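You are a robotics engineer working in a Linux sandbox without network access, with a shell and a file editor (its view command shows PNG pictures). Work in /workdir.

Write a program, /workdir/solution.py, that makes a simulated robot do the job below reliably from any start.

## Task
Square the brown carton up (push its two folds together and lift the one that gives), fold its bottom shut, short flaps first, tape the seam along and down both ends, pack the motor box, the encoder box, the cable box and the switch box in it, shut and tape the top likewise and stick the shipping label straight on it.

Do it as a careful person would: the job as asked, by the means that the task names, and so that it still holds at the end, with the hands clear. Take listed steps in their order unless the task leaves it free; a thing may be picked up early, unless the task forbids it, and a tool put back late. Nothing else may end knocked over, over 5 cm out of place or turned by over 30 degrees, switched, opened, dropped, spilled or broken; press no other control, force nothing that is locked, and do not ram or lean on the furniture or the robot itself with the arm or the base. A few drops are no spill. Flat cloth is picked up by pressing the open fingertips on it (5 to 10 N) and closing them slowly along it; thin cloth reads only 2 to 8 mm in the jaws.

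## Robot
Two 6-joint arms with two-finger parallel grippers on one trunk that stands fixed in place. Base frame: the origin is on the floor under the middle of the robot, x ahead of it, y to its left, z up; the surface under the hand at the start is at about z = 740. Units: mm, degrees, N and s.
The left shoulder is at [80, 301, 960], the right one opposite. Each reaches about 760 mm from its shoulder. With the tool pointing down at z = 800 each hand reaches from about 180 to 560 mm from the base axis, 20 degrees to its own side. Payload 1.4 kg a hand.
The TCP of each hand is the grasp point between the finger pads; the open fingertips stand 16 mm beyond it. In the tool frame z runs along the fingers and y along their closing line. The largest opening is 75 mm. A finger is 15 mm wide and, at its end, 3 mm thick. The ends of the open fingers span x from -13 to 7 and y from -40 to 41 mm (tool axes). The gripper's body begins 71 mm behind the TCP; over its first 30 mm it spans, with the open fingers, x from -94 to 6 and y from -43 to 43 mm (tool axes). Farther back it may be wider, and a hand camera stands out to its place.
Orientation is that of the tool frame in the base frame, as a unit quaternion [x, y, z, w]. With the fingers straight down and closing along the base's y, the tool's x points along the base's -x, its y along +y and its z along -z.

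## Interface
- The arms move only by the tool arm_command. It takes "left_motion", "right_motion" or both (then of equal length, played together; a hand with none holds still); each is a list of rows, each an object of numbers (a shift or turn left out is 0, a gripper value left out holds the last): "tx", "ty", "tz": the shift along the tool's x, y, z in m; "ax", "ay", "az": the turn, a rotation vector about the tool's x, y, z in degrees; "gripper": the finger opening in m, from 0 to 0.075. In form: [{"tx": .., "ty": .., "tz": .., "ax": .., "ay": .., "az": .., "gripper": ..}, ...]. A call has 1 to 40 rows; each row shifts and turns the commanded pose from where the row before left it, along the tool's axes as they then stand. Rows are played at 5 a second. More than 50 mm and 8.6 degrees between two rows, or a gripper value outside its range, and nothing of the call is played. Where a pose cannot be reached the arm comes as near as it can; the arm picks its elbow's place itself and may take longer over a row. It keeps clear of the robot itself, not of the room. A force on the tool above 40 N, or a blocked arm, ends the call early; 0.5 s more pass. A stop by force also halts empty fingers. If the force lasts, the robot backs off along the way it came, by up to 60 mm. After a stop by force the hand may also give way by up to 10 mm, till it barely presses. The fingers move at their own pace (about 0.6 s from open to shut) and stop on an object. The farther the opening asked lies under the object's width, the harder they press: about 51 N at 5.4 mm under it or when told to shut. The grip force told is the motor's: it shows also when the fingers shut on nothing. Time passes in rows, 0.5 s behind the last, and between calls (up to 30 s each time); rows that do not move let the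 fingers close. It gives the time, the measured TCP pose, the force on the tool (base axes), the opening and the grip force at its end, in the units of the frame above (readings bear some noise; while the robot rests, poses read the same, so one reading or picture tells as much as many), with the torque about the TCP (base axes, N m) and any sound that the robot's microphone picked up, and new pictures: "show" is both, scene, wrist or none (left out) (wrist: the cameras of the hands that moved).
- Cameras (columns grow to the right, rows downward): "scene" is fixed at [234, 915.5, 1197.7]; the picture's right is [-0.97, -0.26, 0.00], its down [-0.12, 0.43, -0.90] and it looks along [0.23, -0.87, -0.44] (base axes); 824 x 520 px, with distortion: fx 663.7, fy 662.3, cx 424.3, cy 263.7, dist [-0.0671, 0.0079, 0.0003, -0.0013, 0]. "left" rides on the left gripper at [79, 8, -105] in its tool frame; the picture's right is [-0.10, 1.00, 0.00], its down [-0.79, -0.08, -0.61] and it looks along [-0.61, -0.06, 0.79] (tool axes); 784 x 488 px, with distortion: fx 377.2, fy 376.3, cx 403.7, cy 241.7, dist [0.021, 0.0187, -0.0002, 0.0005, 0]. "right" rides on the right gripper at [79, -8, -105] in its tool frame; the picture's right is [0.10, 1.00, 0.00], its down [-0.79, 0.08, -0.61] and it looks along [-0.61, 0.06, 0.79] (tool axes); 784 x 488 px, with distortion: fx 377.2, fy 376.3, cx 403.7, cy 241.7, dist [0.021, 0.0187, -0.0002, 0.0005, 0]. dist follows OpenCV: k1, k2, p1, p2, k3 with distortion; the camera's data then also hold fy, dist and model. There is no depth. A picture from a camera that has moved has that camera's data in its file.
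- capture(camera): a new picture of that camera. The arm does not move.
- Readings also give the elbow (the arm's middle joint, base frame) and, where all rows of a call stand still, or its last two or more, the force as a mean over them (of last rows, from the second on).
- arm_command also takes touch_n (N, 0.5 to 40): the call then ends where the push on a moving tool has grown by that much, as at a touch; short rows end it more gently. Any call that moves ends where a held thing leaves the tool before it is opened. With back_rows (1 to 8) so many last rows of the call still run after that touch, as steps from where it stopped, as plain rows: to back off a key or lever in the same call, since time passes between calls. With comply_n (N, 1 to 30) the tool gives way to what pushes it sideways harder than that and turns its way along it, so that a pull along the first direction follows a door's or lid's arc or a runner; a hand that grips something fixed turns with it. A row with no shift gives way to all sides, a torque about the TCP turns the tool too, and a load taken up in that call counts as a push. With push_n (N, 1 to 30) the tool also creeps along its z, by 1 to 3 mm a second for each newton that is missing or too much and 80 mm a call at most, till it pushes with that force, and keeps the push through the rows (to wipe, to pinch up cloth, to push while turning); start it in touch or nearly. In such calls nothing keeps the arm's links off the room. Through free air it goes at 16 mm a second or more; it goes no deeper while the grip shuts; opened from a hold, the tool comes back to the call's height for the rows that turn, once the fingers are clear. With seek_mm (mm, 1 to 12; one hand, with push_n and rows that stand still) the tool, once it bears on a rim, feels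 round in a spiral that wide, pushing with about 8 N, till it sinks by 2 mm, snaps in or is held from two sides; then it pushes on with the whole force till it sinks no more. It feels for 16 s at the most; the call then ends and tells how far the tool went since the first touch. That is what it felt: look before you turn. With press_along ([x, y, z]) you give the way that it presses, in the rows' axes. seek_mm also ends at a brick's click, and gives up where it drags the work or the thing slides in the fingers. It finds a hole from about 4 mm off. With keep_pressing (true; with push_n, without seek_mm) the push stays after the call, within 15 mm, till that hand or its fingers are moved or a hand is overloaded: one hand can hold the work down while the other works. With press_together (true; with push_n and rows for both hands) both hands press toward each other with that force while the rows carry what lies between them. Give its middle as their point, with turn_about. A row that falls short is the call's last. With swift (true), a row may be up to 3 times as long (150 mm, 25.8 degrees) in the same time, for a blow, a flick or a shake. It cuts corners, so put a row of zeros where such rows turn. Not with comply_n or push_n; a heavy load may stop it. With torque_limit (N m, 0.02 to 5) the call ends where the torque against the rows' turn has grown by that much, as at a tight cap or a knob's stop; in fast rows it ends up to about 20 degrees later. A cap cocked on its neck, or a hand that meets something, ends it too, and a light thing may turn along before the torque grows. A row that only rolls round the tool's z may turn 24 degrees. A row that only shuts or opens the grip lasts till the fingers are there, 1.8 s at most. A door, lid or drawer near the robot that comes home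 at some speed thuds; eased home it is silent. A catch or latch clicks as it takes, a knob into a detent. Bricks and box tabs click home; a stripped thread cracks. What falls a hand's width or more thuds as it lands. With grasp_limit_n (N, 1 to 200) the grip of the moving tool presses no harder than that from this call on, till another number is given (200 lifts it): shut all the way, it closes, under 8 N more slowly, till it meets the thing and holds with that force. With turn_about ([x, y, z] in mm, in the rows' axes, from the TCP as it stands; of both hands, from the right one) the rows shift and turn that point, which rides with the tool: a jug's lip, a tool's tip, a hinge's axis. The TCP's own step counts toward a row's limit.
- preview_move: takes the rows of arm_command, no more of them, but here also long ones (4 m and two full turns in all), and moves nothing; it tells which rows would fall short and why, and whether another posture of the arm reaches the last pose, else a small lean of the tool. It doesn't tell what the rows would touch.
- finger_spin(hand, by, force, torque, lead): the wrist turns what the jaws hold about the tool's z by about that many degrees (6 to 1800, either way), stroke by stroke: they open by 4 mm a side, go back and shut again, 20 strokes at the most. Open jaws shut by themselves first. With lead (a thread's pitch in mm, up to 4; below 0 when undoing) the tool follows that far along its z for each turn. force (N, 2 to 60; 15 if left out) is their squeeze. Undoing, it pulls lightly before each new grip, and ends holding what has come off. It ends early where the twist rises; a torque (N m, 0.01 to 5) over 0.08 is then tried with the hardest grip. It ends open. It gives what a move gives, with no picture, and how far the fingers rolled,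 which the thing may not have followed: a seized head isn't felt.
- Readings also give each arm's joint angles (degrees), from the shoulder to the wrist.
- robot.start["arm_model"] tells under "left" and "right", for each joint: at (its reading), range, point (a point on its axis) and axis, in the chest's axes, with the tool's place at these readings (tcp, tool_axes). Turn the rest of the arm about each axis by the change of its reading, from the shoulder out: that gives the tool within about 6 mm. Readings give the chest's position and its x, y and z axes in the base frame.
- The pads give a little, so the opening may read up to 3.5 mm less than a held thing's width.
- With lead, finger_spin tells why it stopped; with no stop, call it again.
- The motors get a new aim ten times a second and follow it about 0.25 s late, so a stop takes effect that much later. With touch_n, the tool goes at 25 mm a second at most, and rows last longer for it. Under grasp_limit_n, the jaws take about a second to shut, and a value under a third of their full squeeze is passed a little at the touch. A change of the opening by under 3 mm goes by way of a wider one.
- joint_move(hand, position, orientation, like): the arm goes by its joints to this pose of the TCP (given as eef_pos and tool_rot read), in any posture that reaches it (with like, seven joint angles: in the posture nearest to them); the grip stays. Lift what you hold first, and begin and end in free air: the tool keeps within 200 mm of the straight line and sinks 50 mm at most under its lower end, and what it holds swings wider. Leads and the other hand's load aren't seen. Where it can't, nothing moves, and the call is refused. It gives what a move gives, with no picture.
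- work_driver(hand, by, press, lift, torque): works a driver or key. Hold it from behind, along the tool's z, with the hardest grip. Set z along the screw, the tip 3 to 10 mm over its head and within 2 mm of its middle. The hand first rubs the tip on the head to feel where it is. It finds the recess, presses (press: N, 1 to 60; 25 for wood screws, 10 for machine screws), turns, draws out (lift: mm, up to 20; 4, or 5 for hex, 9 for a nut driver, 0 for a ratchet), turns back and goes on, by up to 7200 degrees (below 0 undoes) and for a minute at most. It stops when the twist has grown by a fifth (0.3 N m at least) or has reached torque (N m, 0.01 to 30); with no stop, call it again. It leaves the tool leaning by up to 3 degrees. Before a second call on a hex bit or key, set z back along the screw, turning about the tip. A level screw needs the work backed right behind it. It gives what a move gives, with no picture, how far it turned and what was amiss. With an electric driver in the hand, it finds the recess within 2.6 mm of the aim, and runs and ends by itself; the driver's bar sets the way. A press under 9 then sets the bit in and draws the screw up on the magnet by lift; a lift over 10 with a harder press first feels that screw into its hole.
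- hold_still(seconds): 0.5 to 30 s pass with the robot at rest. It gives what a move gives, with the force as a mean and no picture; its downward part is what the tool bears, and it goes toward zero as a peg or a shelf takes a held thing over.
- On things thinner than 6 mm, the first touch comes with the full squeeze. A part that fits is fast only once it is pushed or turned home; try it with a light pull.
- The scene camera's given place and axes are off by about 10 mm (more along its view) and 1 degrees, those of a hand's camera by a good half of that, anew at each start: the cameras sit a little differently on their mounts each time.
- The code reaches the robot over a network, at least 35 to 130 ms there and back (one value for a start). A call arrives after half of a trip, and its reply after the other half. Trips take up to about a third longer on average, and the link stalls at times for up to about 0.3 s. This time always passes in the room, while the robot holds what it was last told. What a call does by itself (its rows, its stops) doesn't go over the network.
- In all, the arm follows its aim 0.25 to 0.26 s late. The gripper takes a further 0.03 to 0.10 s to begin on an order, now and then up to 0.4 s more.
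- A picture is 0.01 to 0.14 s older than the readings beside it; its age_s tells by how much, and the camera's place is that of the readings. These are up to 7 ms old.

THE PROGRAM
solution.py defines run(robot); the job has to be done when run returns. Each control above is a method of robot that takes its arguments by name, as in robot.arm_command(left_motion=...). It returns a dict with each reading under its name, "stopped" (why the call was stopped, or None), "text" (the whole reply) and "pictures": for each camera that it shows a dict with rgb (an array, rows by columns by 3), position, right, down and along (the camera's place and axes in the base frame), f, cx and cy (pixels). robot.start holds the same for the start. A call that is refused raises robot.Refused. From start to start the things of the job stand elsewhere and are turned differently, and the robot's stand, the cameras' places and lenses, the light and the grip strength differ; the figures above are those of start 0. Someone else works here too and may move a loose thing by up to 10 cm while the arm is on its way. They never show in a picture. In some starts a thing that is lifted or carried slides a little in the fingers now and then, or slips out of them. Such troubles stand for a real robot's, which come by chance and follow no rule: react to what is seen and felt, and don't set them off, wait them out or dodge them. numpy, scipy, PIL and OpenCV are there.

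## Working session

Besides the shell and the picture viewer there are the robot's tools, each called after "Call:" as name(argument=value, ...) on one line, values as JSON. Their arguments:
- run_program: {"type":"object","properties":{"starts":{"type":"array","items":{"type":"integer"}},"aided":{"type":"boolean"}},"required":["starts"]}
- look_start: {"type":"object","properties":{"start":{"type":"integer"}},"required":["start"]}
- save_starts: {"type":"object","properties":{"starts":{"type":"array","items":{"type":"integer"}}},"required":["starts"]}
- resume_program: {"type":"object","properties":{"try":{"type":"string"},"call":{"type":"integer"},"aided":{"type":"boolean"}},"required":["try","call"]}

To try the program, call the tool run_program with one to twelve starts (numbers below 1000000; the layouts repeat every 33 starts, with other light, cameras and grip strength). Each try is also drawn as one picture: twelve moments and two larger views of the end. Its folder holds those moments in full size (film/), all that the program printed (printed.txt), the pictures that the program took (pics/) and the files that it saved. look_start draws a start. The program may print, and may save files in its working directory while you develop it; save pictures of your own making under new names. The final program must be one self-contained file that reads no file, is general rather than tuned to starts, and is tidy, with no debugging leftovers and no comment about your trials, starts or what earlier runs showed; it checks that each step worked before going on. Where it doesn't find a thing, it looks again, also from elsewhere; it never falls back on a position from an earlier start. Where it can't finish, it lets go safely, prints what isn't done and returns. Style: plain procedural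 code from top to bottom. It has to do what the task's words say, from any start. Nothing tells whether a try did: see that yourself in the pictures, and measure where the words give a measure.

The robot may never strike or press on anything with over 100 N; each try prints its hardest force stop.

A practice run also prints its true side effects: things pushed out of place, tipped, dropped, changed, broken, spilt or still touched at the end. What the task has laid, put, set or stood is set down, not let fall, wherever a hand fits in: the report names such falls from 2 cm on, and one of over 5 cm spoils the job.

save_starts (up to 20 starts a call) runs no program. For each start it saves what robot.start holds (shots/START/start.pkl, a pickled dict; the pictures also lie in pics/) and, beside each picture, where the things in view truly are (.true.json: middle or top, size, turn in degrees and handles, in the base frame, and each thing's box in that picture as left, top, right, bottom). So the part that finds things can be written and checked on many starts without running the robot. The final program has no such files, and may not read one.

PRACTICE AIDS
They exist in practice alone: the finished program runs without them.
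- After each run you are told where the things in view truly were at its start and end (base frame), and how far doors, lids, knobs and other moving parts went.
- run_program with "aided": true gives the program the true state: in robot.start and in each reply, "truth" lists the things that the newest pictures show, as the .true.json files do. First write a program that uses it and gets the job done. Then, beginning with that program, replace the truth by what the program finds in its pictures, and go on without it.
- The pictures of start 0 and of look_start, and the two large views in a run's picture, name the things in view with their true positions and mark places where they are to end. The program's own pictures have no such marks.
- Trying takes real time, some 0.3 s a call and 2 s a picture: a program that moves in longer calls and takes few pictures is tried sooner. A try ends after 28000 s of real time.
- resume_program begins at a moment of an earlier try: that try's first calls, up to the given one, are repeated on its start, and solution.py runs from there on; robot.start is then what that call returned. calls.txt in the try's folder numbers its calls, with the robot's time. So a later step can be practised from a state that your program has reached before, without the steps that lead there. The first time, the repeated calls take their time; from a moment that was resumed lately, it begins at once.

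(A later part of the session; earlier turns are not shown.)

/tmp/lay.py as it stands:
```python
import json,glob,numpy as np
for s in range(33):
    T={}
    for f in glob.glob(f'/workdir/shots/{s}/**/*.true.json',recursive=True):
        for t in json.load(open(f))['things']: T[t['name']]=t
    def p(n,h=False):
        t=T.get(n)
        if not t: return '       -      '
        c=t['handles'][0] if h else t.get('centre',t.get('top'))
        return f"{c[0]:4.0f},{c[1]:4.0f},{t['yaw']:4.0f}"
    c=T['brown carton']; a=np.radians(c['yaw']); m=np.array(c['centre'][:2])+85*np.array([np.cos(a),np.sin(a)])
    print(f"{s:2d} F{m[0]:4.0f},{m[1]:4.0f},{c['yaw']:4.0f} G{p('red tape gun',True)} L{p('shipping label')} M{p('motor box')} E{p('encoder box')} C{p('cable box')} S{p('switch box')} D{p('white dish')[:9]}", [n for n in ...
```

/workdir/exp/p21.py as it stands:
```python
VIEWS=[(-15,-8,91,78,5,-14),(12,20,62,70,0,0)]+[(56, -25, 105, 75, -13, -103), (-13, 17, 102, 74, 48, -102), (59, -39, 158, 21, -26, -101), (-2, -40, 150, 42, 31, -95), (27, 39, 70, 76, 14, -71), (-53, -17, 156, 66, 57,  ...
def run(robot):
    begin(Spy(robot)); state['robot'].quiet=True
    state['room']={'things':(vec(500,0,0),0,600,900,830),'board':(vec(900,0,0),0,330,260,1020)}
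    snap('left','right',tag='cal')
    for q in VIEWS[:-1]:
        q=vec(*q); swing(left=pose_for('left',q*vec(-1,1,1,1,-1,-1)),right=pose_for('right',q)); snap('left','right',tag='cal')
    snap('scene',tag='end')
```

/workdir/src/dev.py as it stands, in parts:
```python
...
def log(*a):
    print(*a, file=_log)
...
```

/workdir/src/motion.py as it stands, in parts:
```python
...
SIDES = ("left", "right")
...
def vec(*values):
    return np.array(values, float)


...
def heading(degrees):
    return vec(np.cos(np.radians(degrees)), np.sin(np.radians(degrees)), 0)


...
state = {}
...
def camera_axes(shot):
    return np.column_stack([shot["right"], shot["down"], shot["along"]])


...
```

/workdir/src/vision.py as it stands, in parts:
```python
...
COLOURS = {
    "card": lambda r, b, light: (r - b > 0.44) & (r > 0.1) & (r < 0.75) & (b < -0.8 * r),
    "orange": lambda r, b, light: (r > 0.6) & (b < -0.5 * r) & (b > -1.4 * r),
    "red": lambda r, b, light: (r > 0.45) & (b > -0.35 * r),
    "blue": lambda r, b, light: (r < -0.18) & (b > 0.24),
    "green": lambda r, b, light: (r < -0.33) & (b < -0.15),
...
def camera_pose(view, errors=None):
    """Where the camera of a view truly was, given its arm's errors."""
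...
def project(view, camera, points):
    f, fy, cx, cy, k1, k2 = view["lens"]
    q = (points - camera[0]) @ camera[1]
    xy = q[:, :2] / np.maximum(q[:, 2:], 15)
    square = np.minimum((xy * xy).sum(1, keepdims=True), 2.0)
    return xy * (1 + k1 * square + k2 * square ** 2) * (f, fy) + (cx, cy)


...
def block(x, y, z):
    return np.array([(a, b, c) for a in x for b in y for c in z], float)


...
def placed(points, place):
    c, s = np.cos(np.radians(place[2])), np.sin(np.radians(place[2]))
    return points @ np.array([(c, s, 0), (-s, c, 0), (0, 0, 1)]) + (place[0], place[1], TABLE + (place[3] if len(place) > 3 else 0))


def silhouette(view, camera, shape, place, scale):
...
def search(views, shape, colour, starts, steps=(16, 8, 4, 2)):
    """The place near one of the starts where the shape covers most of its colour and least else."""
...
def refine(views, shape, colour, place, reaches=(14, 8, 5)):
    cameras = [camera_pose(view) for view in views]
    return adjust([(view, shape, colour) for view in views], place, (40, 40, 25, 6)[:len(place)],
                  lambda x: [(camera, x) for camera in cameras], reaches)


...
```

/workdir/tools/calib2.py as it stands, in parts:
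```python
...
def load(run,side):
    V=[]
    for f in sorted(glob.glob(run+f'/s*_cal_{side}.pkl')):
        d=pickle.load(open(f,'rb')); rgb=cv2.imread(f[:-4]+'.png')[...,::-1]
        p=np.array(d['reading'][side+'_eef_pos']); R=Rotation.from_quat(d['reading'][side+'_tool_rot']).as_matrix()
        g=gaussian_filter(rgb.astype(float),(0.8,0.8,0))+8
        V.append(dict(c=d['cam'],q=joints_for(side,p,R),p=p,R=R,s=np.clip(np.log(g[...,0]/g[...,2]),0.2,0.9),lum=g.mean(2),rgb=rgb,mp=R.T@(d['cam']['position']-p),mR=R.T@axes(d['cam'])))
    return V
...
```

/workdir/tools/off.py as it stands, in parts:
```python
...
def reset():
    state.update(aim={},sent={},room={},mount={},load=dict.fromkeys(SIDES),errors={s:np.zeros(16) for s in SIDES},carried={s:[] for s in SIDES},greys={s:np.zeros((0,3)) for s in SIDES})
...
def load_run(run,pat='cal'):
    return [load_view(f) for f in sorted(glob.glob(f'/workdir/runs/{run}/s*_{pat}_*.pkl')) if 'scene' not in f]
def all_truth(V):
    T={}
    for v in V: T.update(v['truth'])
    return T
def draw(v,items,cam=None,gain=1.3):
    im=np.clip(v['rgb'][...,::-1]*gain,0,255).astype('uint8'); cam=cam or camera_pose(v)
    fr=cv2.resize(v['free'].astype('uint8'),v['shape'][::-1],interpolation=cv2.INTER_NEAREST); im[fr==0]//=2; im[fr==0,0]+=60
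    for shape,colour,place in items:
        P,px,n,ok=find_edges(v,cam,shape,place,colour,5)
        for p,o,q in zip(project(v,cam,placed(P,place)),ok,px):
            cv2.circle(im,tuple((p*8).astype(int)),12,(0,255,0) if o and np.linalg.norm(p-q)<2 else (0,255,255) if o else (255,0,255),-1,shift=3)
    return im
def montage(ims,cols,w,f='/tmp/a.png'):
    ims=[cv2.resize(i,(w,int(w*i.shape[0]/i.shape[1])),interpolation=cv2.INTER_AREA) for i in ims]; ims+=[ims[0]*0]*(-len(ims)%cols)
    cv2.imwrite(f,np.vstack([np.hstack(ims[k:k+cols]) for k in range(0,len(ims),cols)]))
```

```bash
cd /workdir; cat > /tmp/m1.py <<'E'
import cv2,glob,numpy as np
fs=sorted(glob.glob('/workdir/runs/082_start0/s*_cal_*.png'))
ims=[cv2.resize(np.clip(cv2.imread(f)*1.3,0,255).astype('uint8'),(280,174),interpolation=cv2.INTER_AREA) for f in fs]
L=ims[0::2]; R=ims[1::2]
for k,i in enumerate(L): cv2.putText(i,f'L{k}',(2,14),0,.5,(0,255,255),1)
for k,i in enumerate(R): cv2.putText(i,f'R{k}',(2,14),0,.5,(0,255,255),1)
A=L+[L[0]*0]+R+[R[0]*0]
cv2.imwrite('/tmp/a.png',np.vstack([np.hstack(A[k:k+5]) for k in range(0,30,5)]))
E
python3 /tmp/m1.py; cat tools/build.sh tools/last.sh
```

```text
#!/bin/bash
cd /workdir; cat src/motion.py src/vision.py src/carton.py src/tape.py src/boxes.py src/dev.py src/dev2.py "$@" > solution.py; python3 -m py_compile solution.py
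#!/bin/bash
# show log of last run and montage of its snaps: last.sh cols width [glob]
cd /workdir; rm -f /tmp/a.png; R=${RUN:-$(ls -d runs/* | tail -1)}; echo $R; cut -c1-${CUT:-260} $R/log.txt | grep -v '^snap' | tail -${TAIL:-60}; cat $R/printed.txt | tail -8; python3 tools/montage.py /tmp/a.png ${1:-3} ${2:-600} $R/${3:-s*}.png
```

View /tmp/a.png

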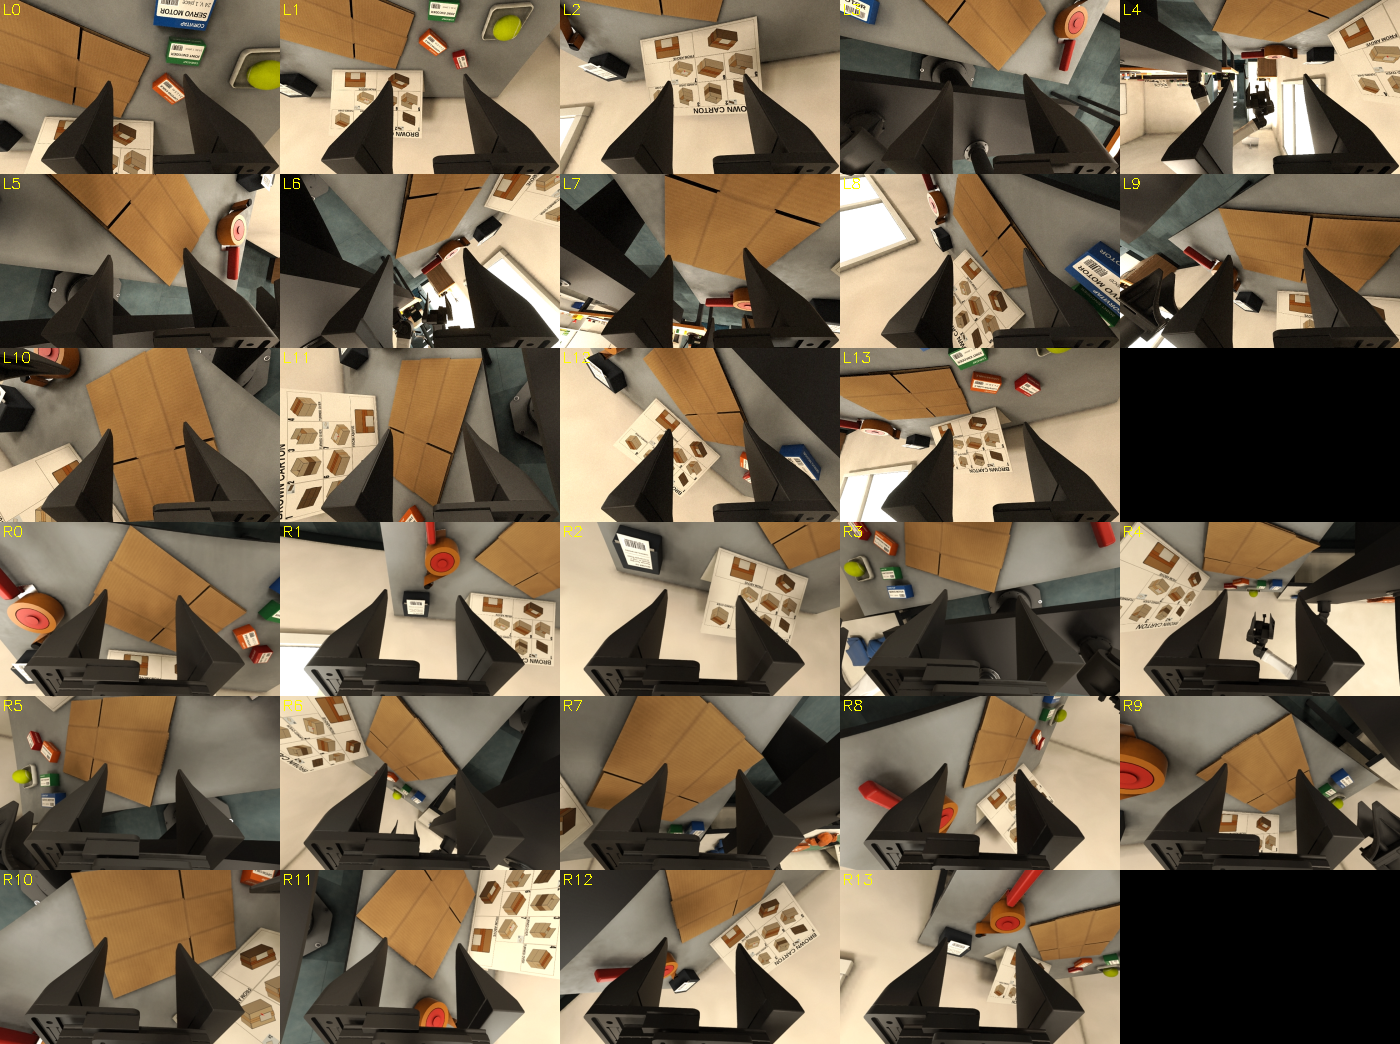

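```bash
cd /workdir; sed -i "s/c=T\['brown carton'\];/c=T.get('brown carton',{'yaw':0,'centre':[-85,0]});/" /tmp/lay.py; sed -i "s/\[n for n in T if/[(n,*map(int,T[n].get('centre',T[n].get('top'))[:2])) for n in T if/" /tmp/lay.py; python3 /tmp/lay.py; ls shots/3 shots/3/pics
```

```text
 0 F 440,  65,-117 G       -       L 706,-357, -86 M 312, 371,-100 E 396, 385, -99 C 511, 357,-138 S 596, 461,-160 D 454, 564 []
 1 F 286,-124, -91 G       -       L 656,-417,-118 M 211, 176,  66 E 404, 232,  84 C 517, 330, 125 S 523, 217,  58 D 289, 427 []
 2 F 426,  39,-105 G       -       L 697,-267,-120 M 361, 415,-143 E 488, 348,-172 C 537, 467,  48 S 664,   4, 120 D 371, 565 []
 3 F   0,   0,   0 G       -       L 641,-358, -79 M 420, 379,  95 E 419, 265, -25 C 520, 133, -61 S 588, 311,-163 D       -  []
 4 F 430,  20, -90 G       -       L 625,-335, -90 M 492, 329, -51 E 512, 459, -89 C 634, 184,-118 S 625, 440, 146 D 360, 500 [('blue shorts', 26, 643)]
 5 F 404,-124, -89 G       -       L 674,-455, -65 M 368, 275,-101 E 567, 377,-148 C 331, 159, 175 S 465, 256, 105 D       -  []
 6 F 494, -32, -94 G       -       L 795,-330, -52 M 495, 327, -90 E 765, 400,  33 C 651, 413, -29 S 602, 273,  14 D 494, 485 []
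 7 F 331,  40, -71 G       -       L 580,-300,-120 M 347, 329,-115 E 543,  27, 178 C 538, 203, -13 S 523, 314,-103 D       -  []
 8 F 430, -30, -90 G       -       L 625,-385, -90 M 316, 315,  42 E 464, 268, 155 C 639,  77,-105 S 702, 307, 176 D 360, 450 []
 9 F 365,   4, -96 G       -       L 726,-396, -63 M 288, 292,  92 E 528, 293, 171 C 389, 352,  86 S 692, 279,   5 D       -  []
10 F 372,  59, -92 G 312,-291,  13 L 669,-229,-118 M 336, 328,  -4 E 614, 541,  35 C 475, 400,  12 S 581, 364, 157 D       -  []
11 F 430,  70, -90 G       -       L 625,-285, -90 M 372, 340, -24 E 679, 442,-167 C 646, 346, -10 S 500, 509,-127 D 360, 550 []
12 F 392, -21, -90 G       -       L 593,-336, -89 M 233, 270, 118 E 346, 307,-133 C 630, 293,-133 S 477, 247, -26 D       -  []
13 F 480, -80, -90 G       -       L 675,-435, -90 M 383, 212, -75 E 717, 323, 171 C 593, 239,   8 S 693,  21, 166 D 410, 400 []
14 F 444, -62,-102 G       -       L 700,-355, -90 M 308, 253,  48 E 468, 280, -88 C 578, 389,  76 S 552, 245,  76 D 347, 439 []
15 F 408,  -5, -96 G       -       L 689,-316,-117 M 267, 330, 105 E 370, 295,  80 C 698, 312,-172 S 468, 389, 143 D 281, 508 []
16 F 435,  34, -84 G       -       L 661,-305, -95 M 394, 357,  22 E 650, 477, 119 C 638, 320,-173 S 751, 454, -69 D       -  []
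17 F 288, -40, -78 G       -       L 546,-375, -71 M 288, 220,   5 E 421, 314, -60 C 481,  41,  -8 S 537, 201,  78 D       -  []
18 F 404, -76, -60 G       -       L 660,-328,-120 M 443, 234,-151 E 590, 137, 171 C 601, 227, -19 S 641, 449, -29 D 461, 443 []
19 F 358, -80, -90 G       -       L 628,-349, -78 M 221, 200, -45 E 467, 249, 100 C 523, 363,-163 S 254, 326, -60 D       -  []
20 F 500, -75, -81 G       -       L 739,-400,-112 M 364, 247,  96 E 668, 386,-119 C 640, 262,-174 S 460, 190,  19 D 492, 500 [('blue shorts', 126, 593)]
21 F 467,  33, -90 G       -       L 629,-348, -78 M 305, 279,-170 E 437, 309,-113 C 525, 335, -89 S 614, 353, -18 D 375, 482 []
22 F 507, -52, -65 G       -       L 738,-399, -62 M 447, 255,  84 E 636, 341,-117 C 677, 220, 157 S 574, 216, -78 D 484, 468 [('blue shorts', 126, 593)]
23 F 409,-141,-129 G 342,-458,  13 L 659,-389,-107 M 296, 283,-160 E 436, 169, 157 C 413, 280, 124 S 576, 335, -81 D       -  []
24 F 373,  87,-119 G       -       L 627,-343, -68 M 212, 380,-150 E 316, 383, -84 C 473, 391, -53 S 585, 413,  72 D 237, 509 []
25 F 319,  31, -92 G       -       L 641,-307,-121 M 238, 343,  59 E 538, 250, 150 C 634, 367,  22 S 368, 314,-167 D       -  []
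26 F 377, -25, -84 G       -       L 677,-350,-103 M 414, 311,   4 E 575, 245, -40 C 546, 373, -56 S 695, 242,-117 D       -  []
27 F 351, -57, -86 G 312,-416,   5 L 638,-391,-111 M 329, 257,-110 E 633, 169, 126 C 520, 209,-126 S 624, -67,  21 D       -  []
28 F 380, -80, -90 G       -       L 575,-435, -90 M 474, 350,-173 E 229, 172, 162 C 588, 158, 125 S 333, 211, -59 D       -  []
29 F 368,-115, -94 G       -       L 561,-380, -84 M 341, 247, -79 E 587, 318,  86 C 454, 167, -56 S 495, 345,  76 D       -  []
30 F 465, -78,-101 G       -       L 703,-403,-102 M 317, 227, -75 E 667, 184, -20 C 475, 273, 162 S 616, 336, -90 D       -  []
31 F 340, -39, -85 G       -       L 584,-429, -58 M 309, 309, -17 E 419, 353, 113 C 486, 250,  90 S 541, 119, -48 D 299, 458 []
32 F 430,  20, -90 G       -       L 625,-335, -90 M 305, 281,  22 E 636, 195,  38 C 482, 326, -70 S 610, 419, -69 D       -  []
shots/3:
pics
start.pkl

shots/3/pics:
000_left.json
000_left.png
000_left.true.json
000_right.json
000_right.png
000_right.true.json
000_scene.json
000_scene.png
000_scene.true.json
```

```bash
cd /workdir; tools/build.sh exp/p21.py; cat > /tmp/b1.py <<'E'
exec(open('/workdir/tools/off.py').read())
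ERR=pickle.load(open('/tmp/err.pkl','rb'))
for s in (4,8,0,6):
    reset(); V=load_run(f'082_start{s}'); T=all_truth(V)
    for n,t in T.items():
        if 'carton' not in n and 'box' not in n: print(s,{k:v for k,v in t.items() if k!='box'})
E
python3 /tmp/b1.py; python3 - <<'E'
import cv2,glob,numpy as np
fs=sorted(glob.glob('/workdir/runs/082_start4/s*_cal_*.png'))
A=[cv2.imread(fs[k]) for k in (4,5,3,2)]
cv2.imwrite('/tmp/a.png',np.vstack([np.hstack(A[:2]),np.hstack(A[2:])]))
E
```

```text
4 {'name': 'shipping label', 'centre': [625.0, -335.0, 815.0], 'size': [76.0, 114.0, 0.0], 'yaw': -90.0, 'tilt': 0, 'foot_top_z': [814.0, 816.0]}
4 {'name': 'tennis ball', 'centre': [360.0, 500.0, 777.0], 'size': [66.0, 66.0, 66.0], 'yaw': -90.0, 'tilt': 0, 'foot_top_z': [744.0, 810.0]}
4 {'name': 'white dish', 'centre': [360.0, 500.0, 751.0], 'size': [100.0, 100.0, 22.0], 'yaw': -90.0, 'tilt': 0, 'foot_top_z': [740.0, 762.0]}
4 {'name': 'blue shorts', 'centre': [26.0, 643.0, 766.0], 'corners': [[-19.0, 562.0, 749.0], [106.0, 577.0, 747.0], [82.0, 756.0, 752.0], [-52.0, 693.0, 746.0]], 'top_z': 823.0, 'own_corners': [[76.0, 628.0, 741.0], [-6.0, 598.0, 741.0], [-17.0, 655.0, 761.0], [-9.0, 674.0, 741.0]], 'lies_open': 0.28, 'neck': [-56.0, 623.0, 759.0]}
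4 {'name': 'red tape gun', 'centre': [394.0, -356.0, 769.0], 'size': [307.0, 125.0, 58.0], 'yaw': 10.0, 'tilt': 0, 'foot_top_z': [740.0, 798.0], 'handles': [[305.0, -389.0, 769.0]]}
4 {'name': 'label feeder', 'centre': [651.0, -335.0, 777.0], 'size': [120.0, 118.0, 75.0], 'yaw': -90.0, 'tilt': 0, 'foot_top_z': [740.0, 815.0]}
8 {'name': 'shipping label', 'centre': [625.0, -385.0, 815.0], 'size': [76.0, 114.0, 0.0], 'yaw': -90.0, 'tilt': 0, 'foot_top_z': [814.0, 816.0]}
8 {'name': 'tennis ball', 'centre': [360.0, 450.0, 777.0], 'size': [66.0, 66.0, 66.0], 'yaw': -90.0, 'tilt': 0, 'foot_top_z': [744.0, 810.0]}
8 {'name': 'white dish', 'centre': [360.0, 450.0, 751.0], 'size': [100.0, 100.0, 22.0], 'yaw': -90.0, 'tilt': 0, 'foot_top_z': [740.0, 762.0]}
8 {'name': 'red tape gun', 'centre': [394.0, -406.0, 769.0], 'size': [307.0, 125.0, 58.0], 'yaw': 10.0, 'tilt': 0, 'foot_top_z': [740.0, 798.0], 'handles': [[305.0, -439.0, 769.0]]}
8 {'name': 'blue shorts', 'centre': [26.0, 593.0, 766.0], 'corners': [[-19.0, 512.0, 749.0], [106.0, 527.0, 747.0], [82.0, 706.0, 752.0], [-52.0, 643.0, 746.0]], 'top_z': 823.0, 'own_corners': [[76.0, 578.0, 741.0], [-6.0, 548.0, 741.0], [-17.0, 605.0, 761.0], [-9.0, 624.0, 741.0]], 'lies_open': 0.28, 'neck': [-56.0, 573.0, 759.0]}
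8 {'name': 'label feeder', 'centre': [651.0, -385.0, 777.0], 'size': [120.0, 118.0, 75.0], 'yaw': -90.0, 'tilt': 0, 'foot_top_z': [740.0, 815.0]}
0 {'name': 'shipping label', 'centre': [706.0, -357.0, 815.0], 'size': [76.0, 114.0, 0.0], 'yaw': -86.0, 'tilt': 0, 'foot_top_z': [814.0, 816.0]}
0 {'name': 'tennis ball', 'centre': [454.0, 564.0, 777.0], 'size': [66.0, 66.0, 66.0], 'yaw': -91.0, 'tilt': 0, 'foot_top_z': [744.0, 810.0]}
0 {'name': 'white dish', 'centre': [454.0, 564.0, 751.0], 'size': [100.0, 100.0, 22.0], 'yaw': -91.0, 'tilt': 0, 'foot_top_z': [740.0, 762.0]}
0 {'name': 'red tape gun', 'centre': [436.0, -309.0, 769.0], 'size': [307.0, 125.0, 58.0], 'yaw': 14.0, 'tilt': 0, 'foot_top_z': [740.0, 798.0], 'handles': [[349.0, -349.0, 769.0]]}
0 {'name': 'leaflet', 'centre': [756.0, 93.0, 873.0], 'size': [420.0, 193.0, 265.0], 'yaw': -92.0, 'tilt': 0, 'foot_top_z': [740.0, 1005.0]}
6 {'name': 'shipping label', 'centre': [795.0, -330.0, 815.0], 'size': [76.0, 114.0, 0.0], 'yaw': -52.0, 'tilt': 0, 'foot_top_z': [814.0, 816.0]}
6 {'name': 'tennis ball', 'centre': [494.0, 485.0, 777.0], 'size': [66.0, 66.0, 66.0], 'yaw': -101.0, 'tilt': 0, 'foot_top_z': [744.0, 810.0]}
6 {'name': 'white dish', 'centre': [494.0, 485.0, 751.0], 'size': [100.0, 100.0, 22.0], 'yaw': -101.0, 'tilt': 0, 'foot_top_z': [740.0, 762.0]}
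6 {'name': 'red tape gun', 'centre': [547.0, -315.0, 769.0], 'size': [307.0, 125.0, 58.0], 'yaw': 7.0, 'tilt': 0, 'foot_top_z': [740.0, 798.0], 'handles': [[456.0, -343.0, 769.0]]}
```

View /tmp/a.png

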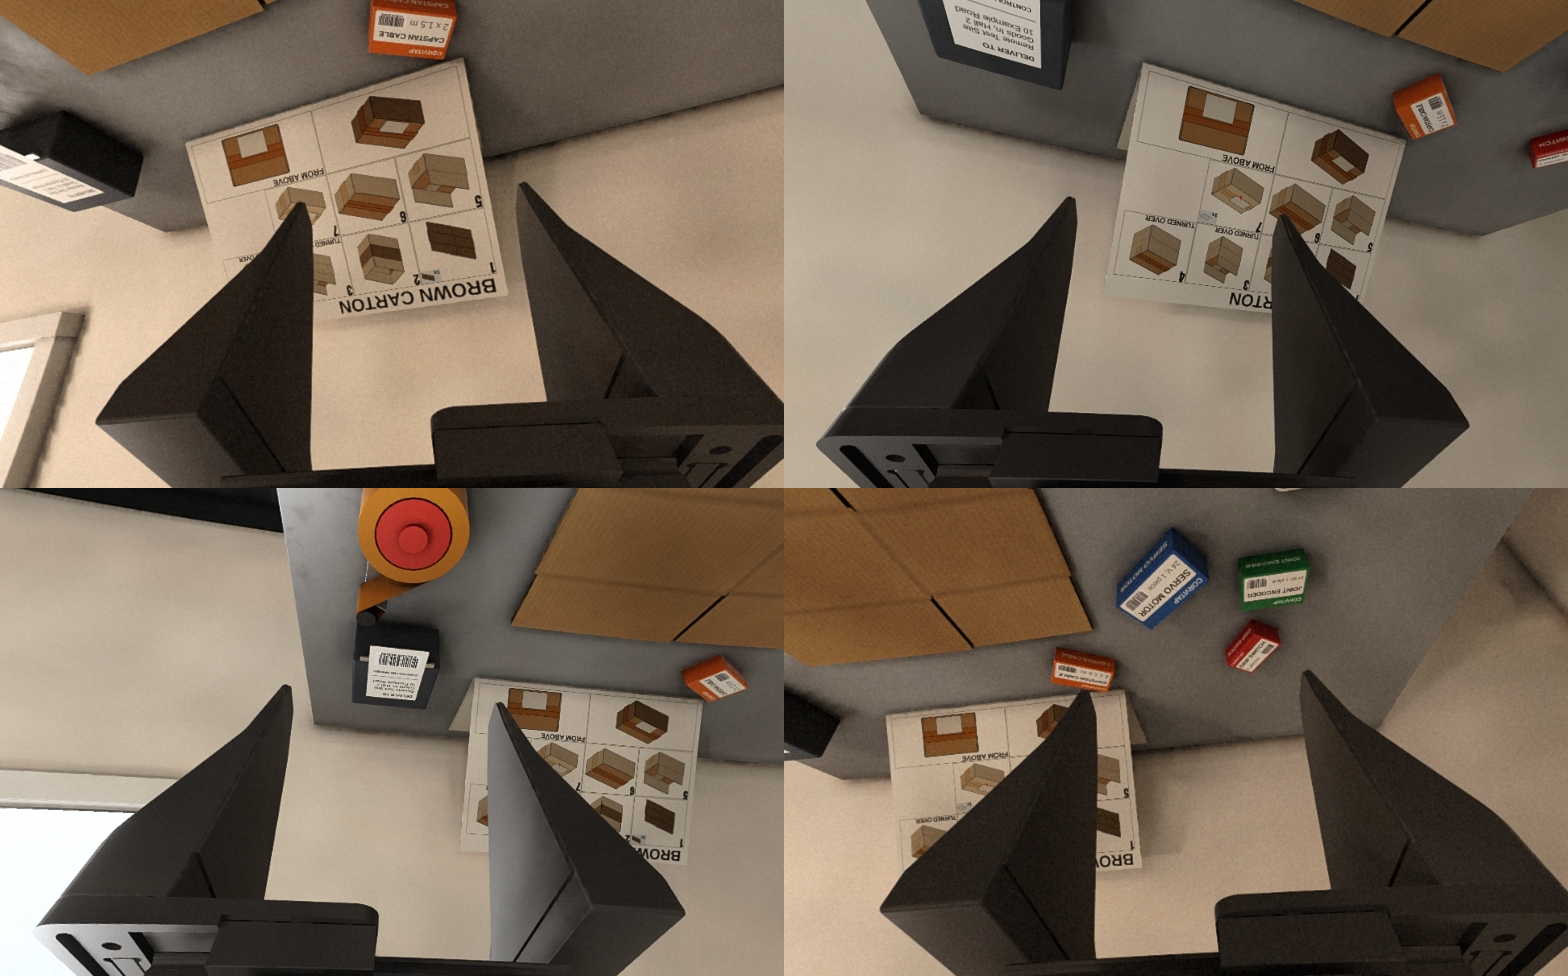

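```bash
cd /workdir; cat > /tmp/b2.py <<'E'
exec(open('/workdir/tools/off.py').read())
ERR=pickle.load(open('/tmp/err.pkl','rb'))
ims=[]
for s,(x,y,yaw),ks in ((4,(799,20,-90),(4,5)),(0,(756,93,-92),(4,5))):
    reset(); state['errors']=ERR[s]; state['errors']={k:np.zeros(16) for k in SIDES}; V=load_run(f'082_start{s}'); state['errors']=ERR[s]
    a,b=np.meshgrid(np.arange(-230,230,.625),np.arange(310,-15,-.625)); lean=np.radians(27)
    P=placed(np.column_stack([a.ravel(),-96.5+b.ravel()*np.sin(lean),b.ravel()*np.cos(lean)]),(x,y,yaw))
    for k in ks:
        v=V[k]; px=project(v,camera_pose(v),P).astype(np.float32).reshape(*a.shape,2)
        im=cv2.remap(v['rgb'][...,::-1],px,None,cv2.INTER_LINEAR); m=cv2.remap(v['masks']['card'],px,None,cv2.INTER_NEAREST)
        im=np.clip(im*1.2,0,255).astype('uint8')
        for c in cv2.findContours(m,cv2.RETR_EXTERNAL,cv2.CHAIN_APPROX_SIMPLE)[0]:
            if cv2.contourArea(c)>800:
                h=cv2.approxPolyDP(cv2.convexHull(c),4,True); cv2.polylines(im,[h],True,(0,255,0),1)
                if cv2.contourArea(c)>5000 and s==4: print(k,[(round(-230+.625*p[0]),round(310-.625*p[1])) for p in h[:,0]])
        ims.append(im)
montage(ims,2,736)
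E
python3 /tmp/b2.py
```

```text
4 [(143, 78), (145, 13), (53, 14), (50, 63), (52, 79)]
4 [(-150, 63), (-137, 76), (-120, 86), (-112, 86), (-58, 64), (-56, 36), (-86, 14), (-95, 15), (-148, 35)]
4 [(-97, 151), (-86, 162), (-68, 172), (-13, 149), (-19, 121), (-28, 113)]
5 [(148, 79), (146, 12), (54, 14), (57, 79)]
5 [(-147, 65), (-118, 86), (-108, 86), (-54, 64), (-55, 38), (-69, 25), (-84, 16), (-93, 15), (-149, 38)]
5 [(-3, 150), (-13, 118), (-20, 114), (-88, 151), (-76, 163), (-54, 174)]
```

View /tmp/a.png

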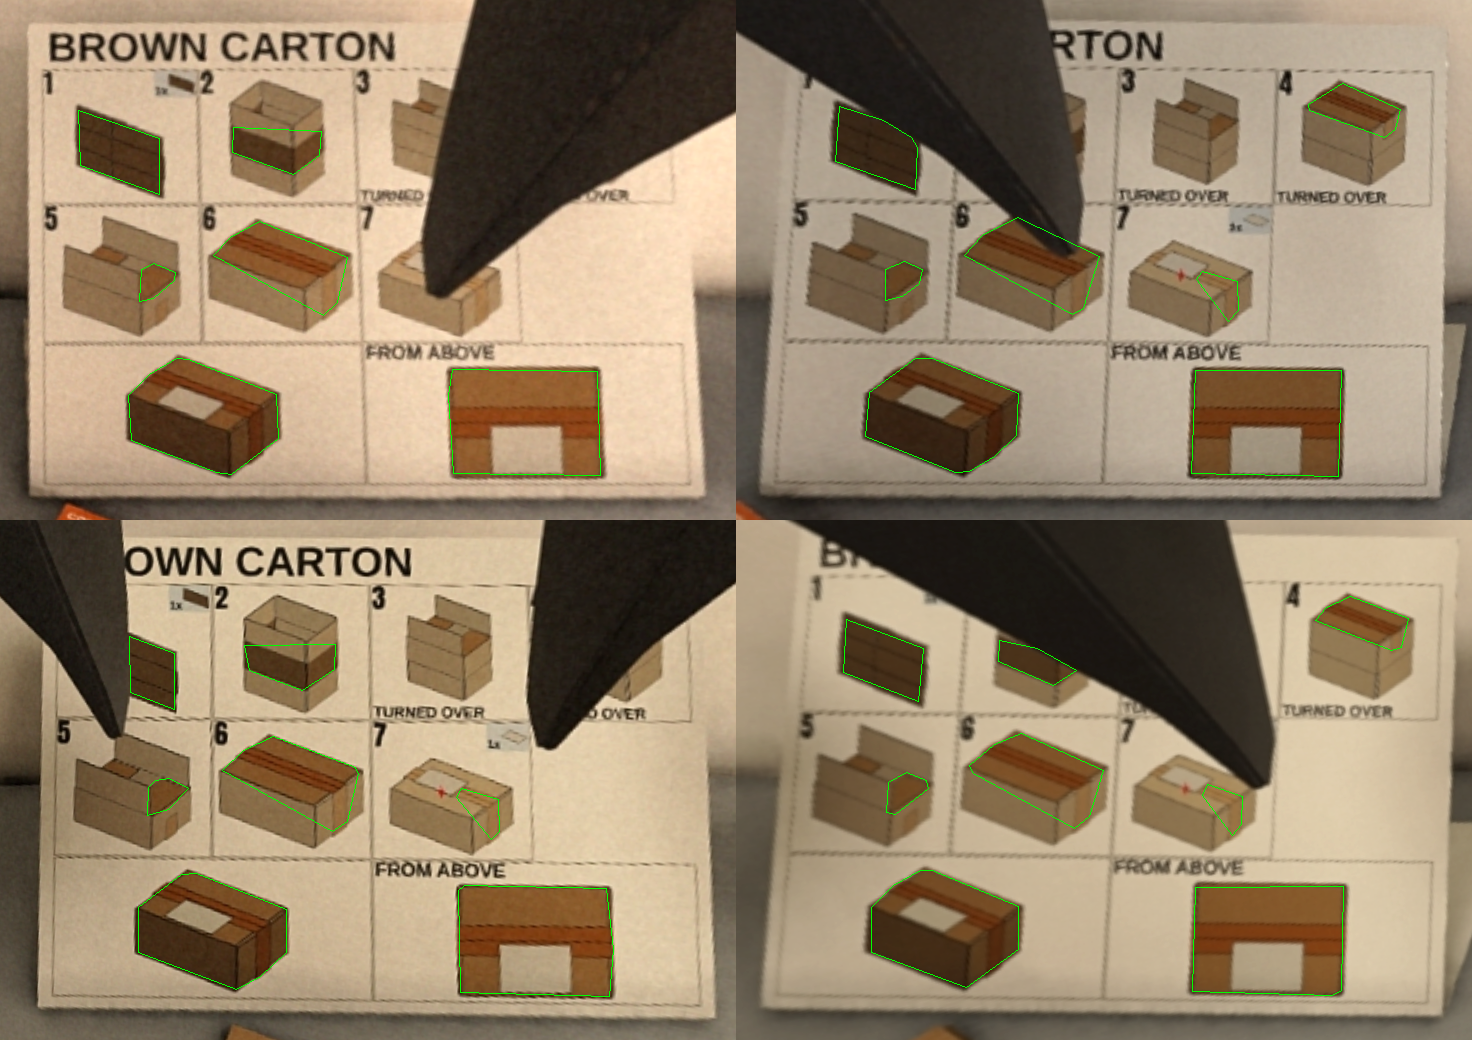

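```bash
cd /workdir; cat > /tmp/b3.py <<'E'
exec(open('/workdir/tools/off.py').read())
lean=np.radians(27)
BOARD=[np.array([(a,-96.5+b*np.sin(lean),b*np.cos(lean)) for a,b in part]) for part in (((54,13),(54,79),(147,79),(147,13)),((-149,36),(-149,64),(-117,86),(-55,64),(-55,36),(-87,14)))]
FLAT=[np.array([(u,v,z) for u,z in ((-206,0),(-206,7),(-35,11),(35,0),(204.5,5),(203,11)) for v in (-135.5,135.5)],float)]
camera_pose=lambda v,e=None:v['cam']
ims=[]; OUT={}
for s in range(33):
    st=pickle.load(open(f'/workdir/shots/{s}/start.pkl','rb')); shot=st['pictures']['scene']
    T={}
    for f in glob.glob(f'/workdir/shots/{s}/**/*.true.json',recursive=True):
        for t in json.load(open(f))['things']: T[t['name']]=t
    v={'shape':shot['rgb'].shape[:2],'masks':{},'cam':(np.array(shot['position']),camera_axes(shot)),'lens':(shot['f'],shot['fy'],shot['cx'],shot['cy'],*shot['dist'][:2]),'rgb':shot['rgb']}
    rgb=cv2.GaussianBlur(shot['rgb'].astype(np.float32),(0,0),.7)+6; h=np.dstack([np.log(rgb[...,0]/rgb[...,1]),np.log(rgb[...,2]/rgb[...,1]),rgb.mean(2)])
    sm=h[330:500,100:500].reshape(-1,3); sm=sm[(abs(sm[:,0]-.05)<.17)&(abs(sm[:,1]+.1)<.22)&(sm[:,2]>55)]; g=np.median(sm,0)
    for c,t in COLOURS.items(): v['masks'][c]=(t(h[...,0]-g[0],h[...,1]-g[1],h[...,2]/g[2])&(rgb.max(2)>20)).astype(np.uint8)
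    v['free']=np.ones((130,206),bool); 
    # correct the camera's turn with the boxes
    P=[];Q=[]
    for t in json.load(open(f'/workdir/shots/{s}/pics/000_scene.true.json'))['things']:
        if t['name'].endswith('box') and 'goal' not in t['name']:
            b=t['box']
            if b[0]>1 and b[3]<518 and b[2]<822:
                px=project(v,v['cam'],placed(block(*[(-a/2,a/2) for a in t['size'][:2]],(0,t['size'][2])),(*t['centre'][:2],t['yaw']))); P.append((px.min(0)+px.max(0))/2); Q.append(((b[0]+b[2])/2,(b[1]+b[3])/2))
    d=np.median(np.array(Q)-P,0) if P else vec(0,0); L=v['lens']; v['lens']=(L[0],L[1],L[2]+d[0],L[3]+d[1],*L[4:])
    c=T.get('brown carton'); 
    if c:
        m=vec(*(vec(*c['centre'])+85*heading(c['yaw']))[:2],c['yaw']); v['free']&=cv2.dilate(silhouette(v,v['cam'],FLAT,m,4),np.ones((3,3)))==0
    p=search([v],BOARD,'card',[(x,y,a) for x in range(560,921,30) for y in range(-200,201,40) for a in (-115,-90,-65)])
    p,sd,fit=refine([v],BOARD,'card',p); foot=placed(np.array([(-210,-96.5,0),(210,-96.5,0)]),p)[:,:2]
    print(s,np.round(p),round(fit,2),'foot',np.round(foot).tolist()); OUT[s]=p
    if fit<.5: ims.append(draw(v,[(BOARD,'card',p)]))
pickle.dump(OUT,open('/tmp/board.pkl','wb'))
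if ims: montage(ims[:9],3,450)
E
python3 /tmp/b3.py
```

```text
0 [759.  82. -93.] 0.95 foot [[672.0, 296.0], [654.0, -124.0]]
1 [607. -74. -90.] 0.9 foot [[511.0, 136.0], [510.0, -284.0]]
2 [853.  54. -90.] 0.94 foot [[757.0, 264.0], [756.0, -156.0]]
3 [693. -26. -90.] 0.9 foot [[595.0, 184.0], [597.0, -236.0]]
4 [805.  25. -89.] 0.9 foot [[707.0, 234.0], [711.0, -186.0]]
5 [768. -25. -99.] 0.94 foot [[706.0, 198.0], [639.0, -217.0]]
6 [ 599. -234.  -53.] 0.33 foot [[395.0, -124.0], [648.0, -459.0]]
7 [771.  72. -89.] 0.9 foot [[672.0, 281.0], [677.0, -139.0]]
8 [815.  -8. -89.] 0.9 foot [[713.0, 200.0], [723.0, -220.0]]
9 [768. -48. -87.] 0.9 foot [[660.0, 156.0], [683.0, -263.0]]
10 [770. 128. -92.] 0.89 foot [[680.0, 341.0], [667.0, -79.0]]
11 [822.  54. -90.] 0.94 foot [[726.0, 264.0], [724.0, -156.0]]
12 [746.  -7. -90.] 0.9 foot [[649.0, 202.0], [650.0, -218.0]]
13 [842. -93. -91.] 0.86 foot [[749.0, 119.0], [741.0, -301.0]]
14 [ 571. -226.  -67.] 0.14 foot [[400.0, -71.0], [565.0, -457.0]]
15 [ 539. -186.  -76.] 0.31 foot [[395.0, -6.0], [497.0, -413.0]]
16 [ 521. -215.  -49.] 0.5 foot [[309.0, -121.0], [587.0, -437.0]]
17 [ 924.  179. -136.] 0.33 foot [[1009.0, 394.0], [706.0, 103.0]]
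18 [814. -16. -91.] 0.91 foot [[722.0, 197.0], [713.0, -223.0]]
19 [680.  -1. -79.] 0.91 foot [[543.0, 185.0], [627.0, -226.0]]
20 [849.  32. -88.] 0.93 foot [[745.0, 238.0], [761.0, -181.0]]
21 [ 484. -222.  -55.] 0.42 foot [[284.0, -106.0], [527.0, -449.0]]
22 [895.  86. -90.] 0.93 foot [[800.0, 297.0], [797.0, -123.0]]
23 [741. -50. -92.] 0.95 foot [[651.0, 163.0], [638.0, -256.0]]
24 [710. 100. -91.] 0.71 foot [[616.0, 311.0], [611.0, -109.0]]
25 [719.  95. -90.] 0.94 foot [[622.0, 306.0], [622.0, -114.0]]
26 [865. -34. -86.] 0.94 foot [[756.0, 170.0], [782.0, -249.0]]
27 [810.  -8. -90.] 0.94 foot [[713.0, 202.0], [714.0, -218.0]]
28 [748. -74. -91.] 0.9 foot [[654.0, 137.0], [650.0, -283.0]]
29 [676. -75. -85.] 0.91 foot [[562.0, 126.0], [597.0, -293.0]]
30 [800. -84. -87.] 0.9 foot [[692.0, 121.0], [714.0, -299.0]]
31 [769. -14. -92.] 0.9 foot [[679.0, 199.0], [666.0, -220.0]]
32 [808.  29. -90.] 0.94 foot [[711.0, 239.0], [711.0, -181.0]]
```

```bash
cd /workdir; python3 - <<'E'
import cv2,numpy as np
A=[cv2.resize(np.clip(cv2.imread(f'shots/{s}/pics/000_scene.png')*1.3,0,255).astype('uint8'),(480,303),interpolation=cv2.INTER_AREA) for s in (6,14,15,16,17,21,1,19,29)]
cv2.imwrite('/tmp/a.png',np.vstack([np.hstack(A[k:k+3]) for k in (0,3,6)]))
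E
```

```text
(no output)
```

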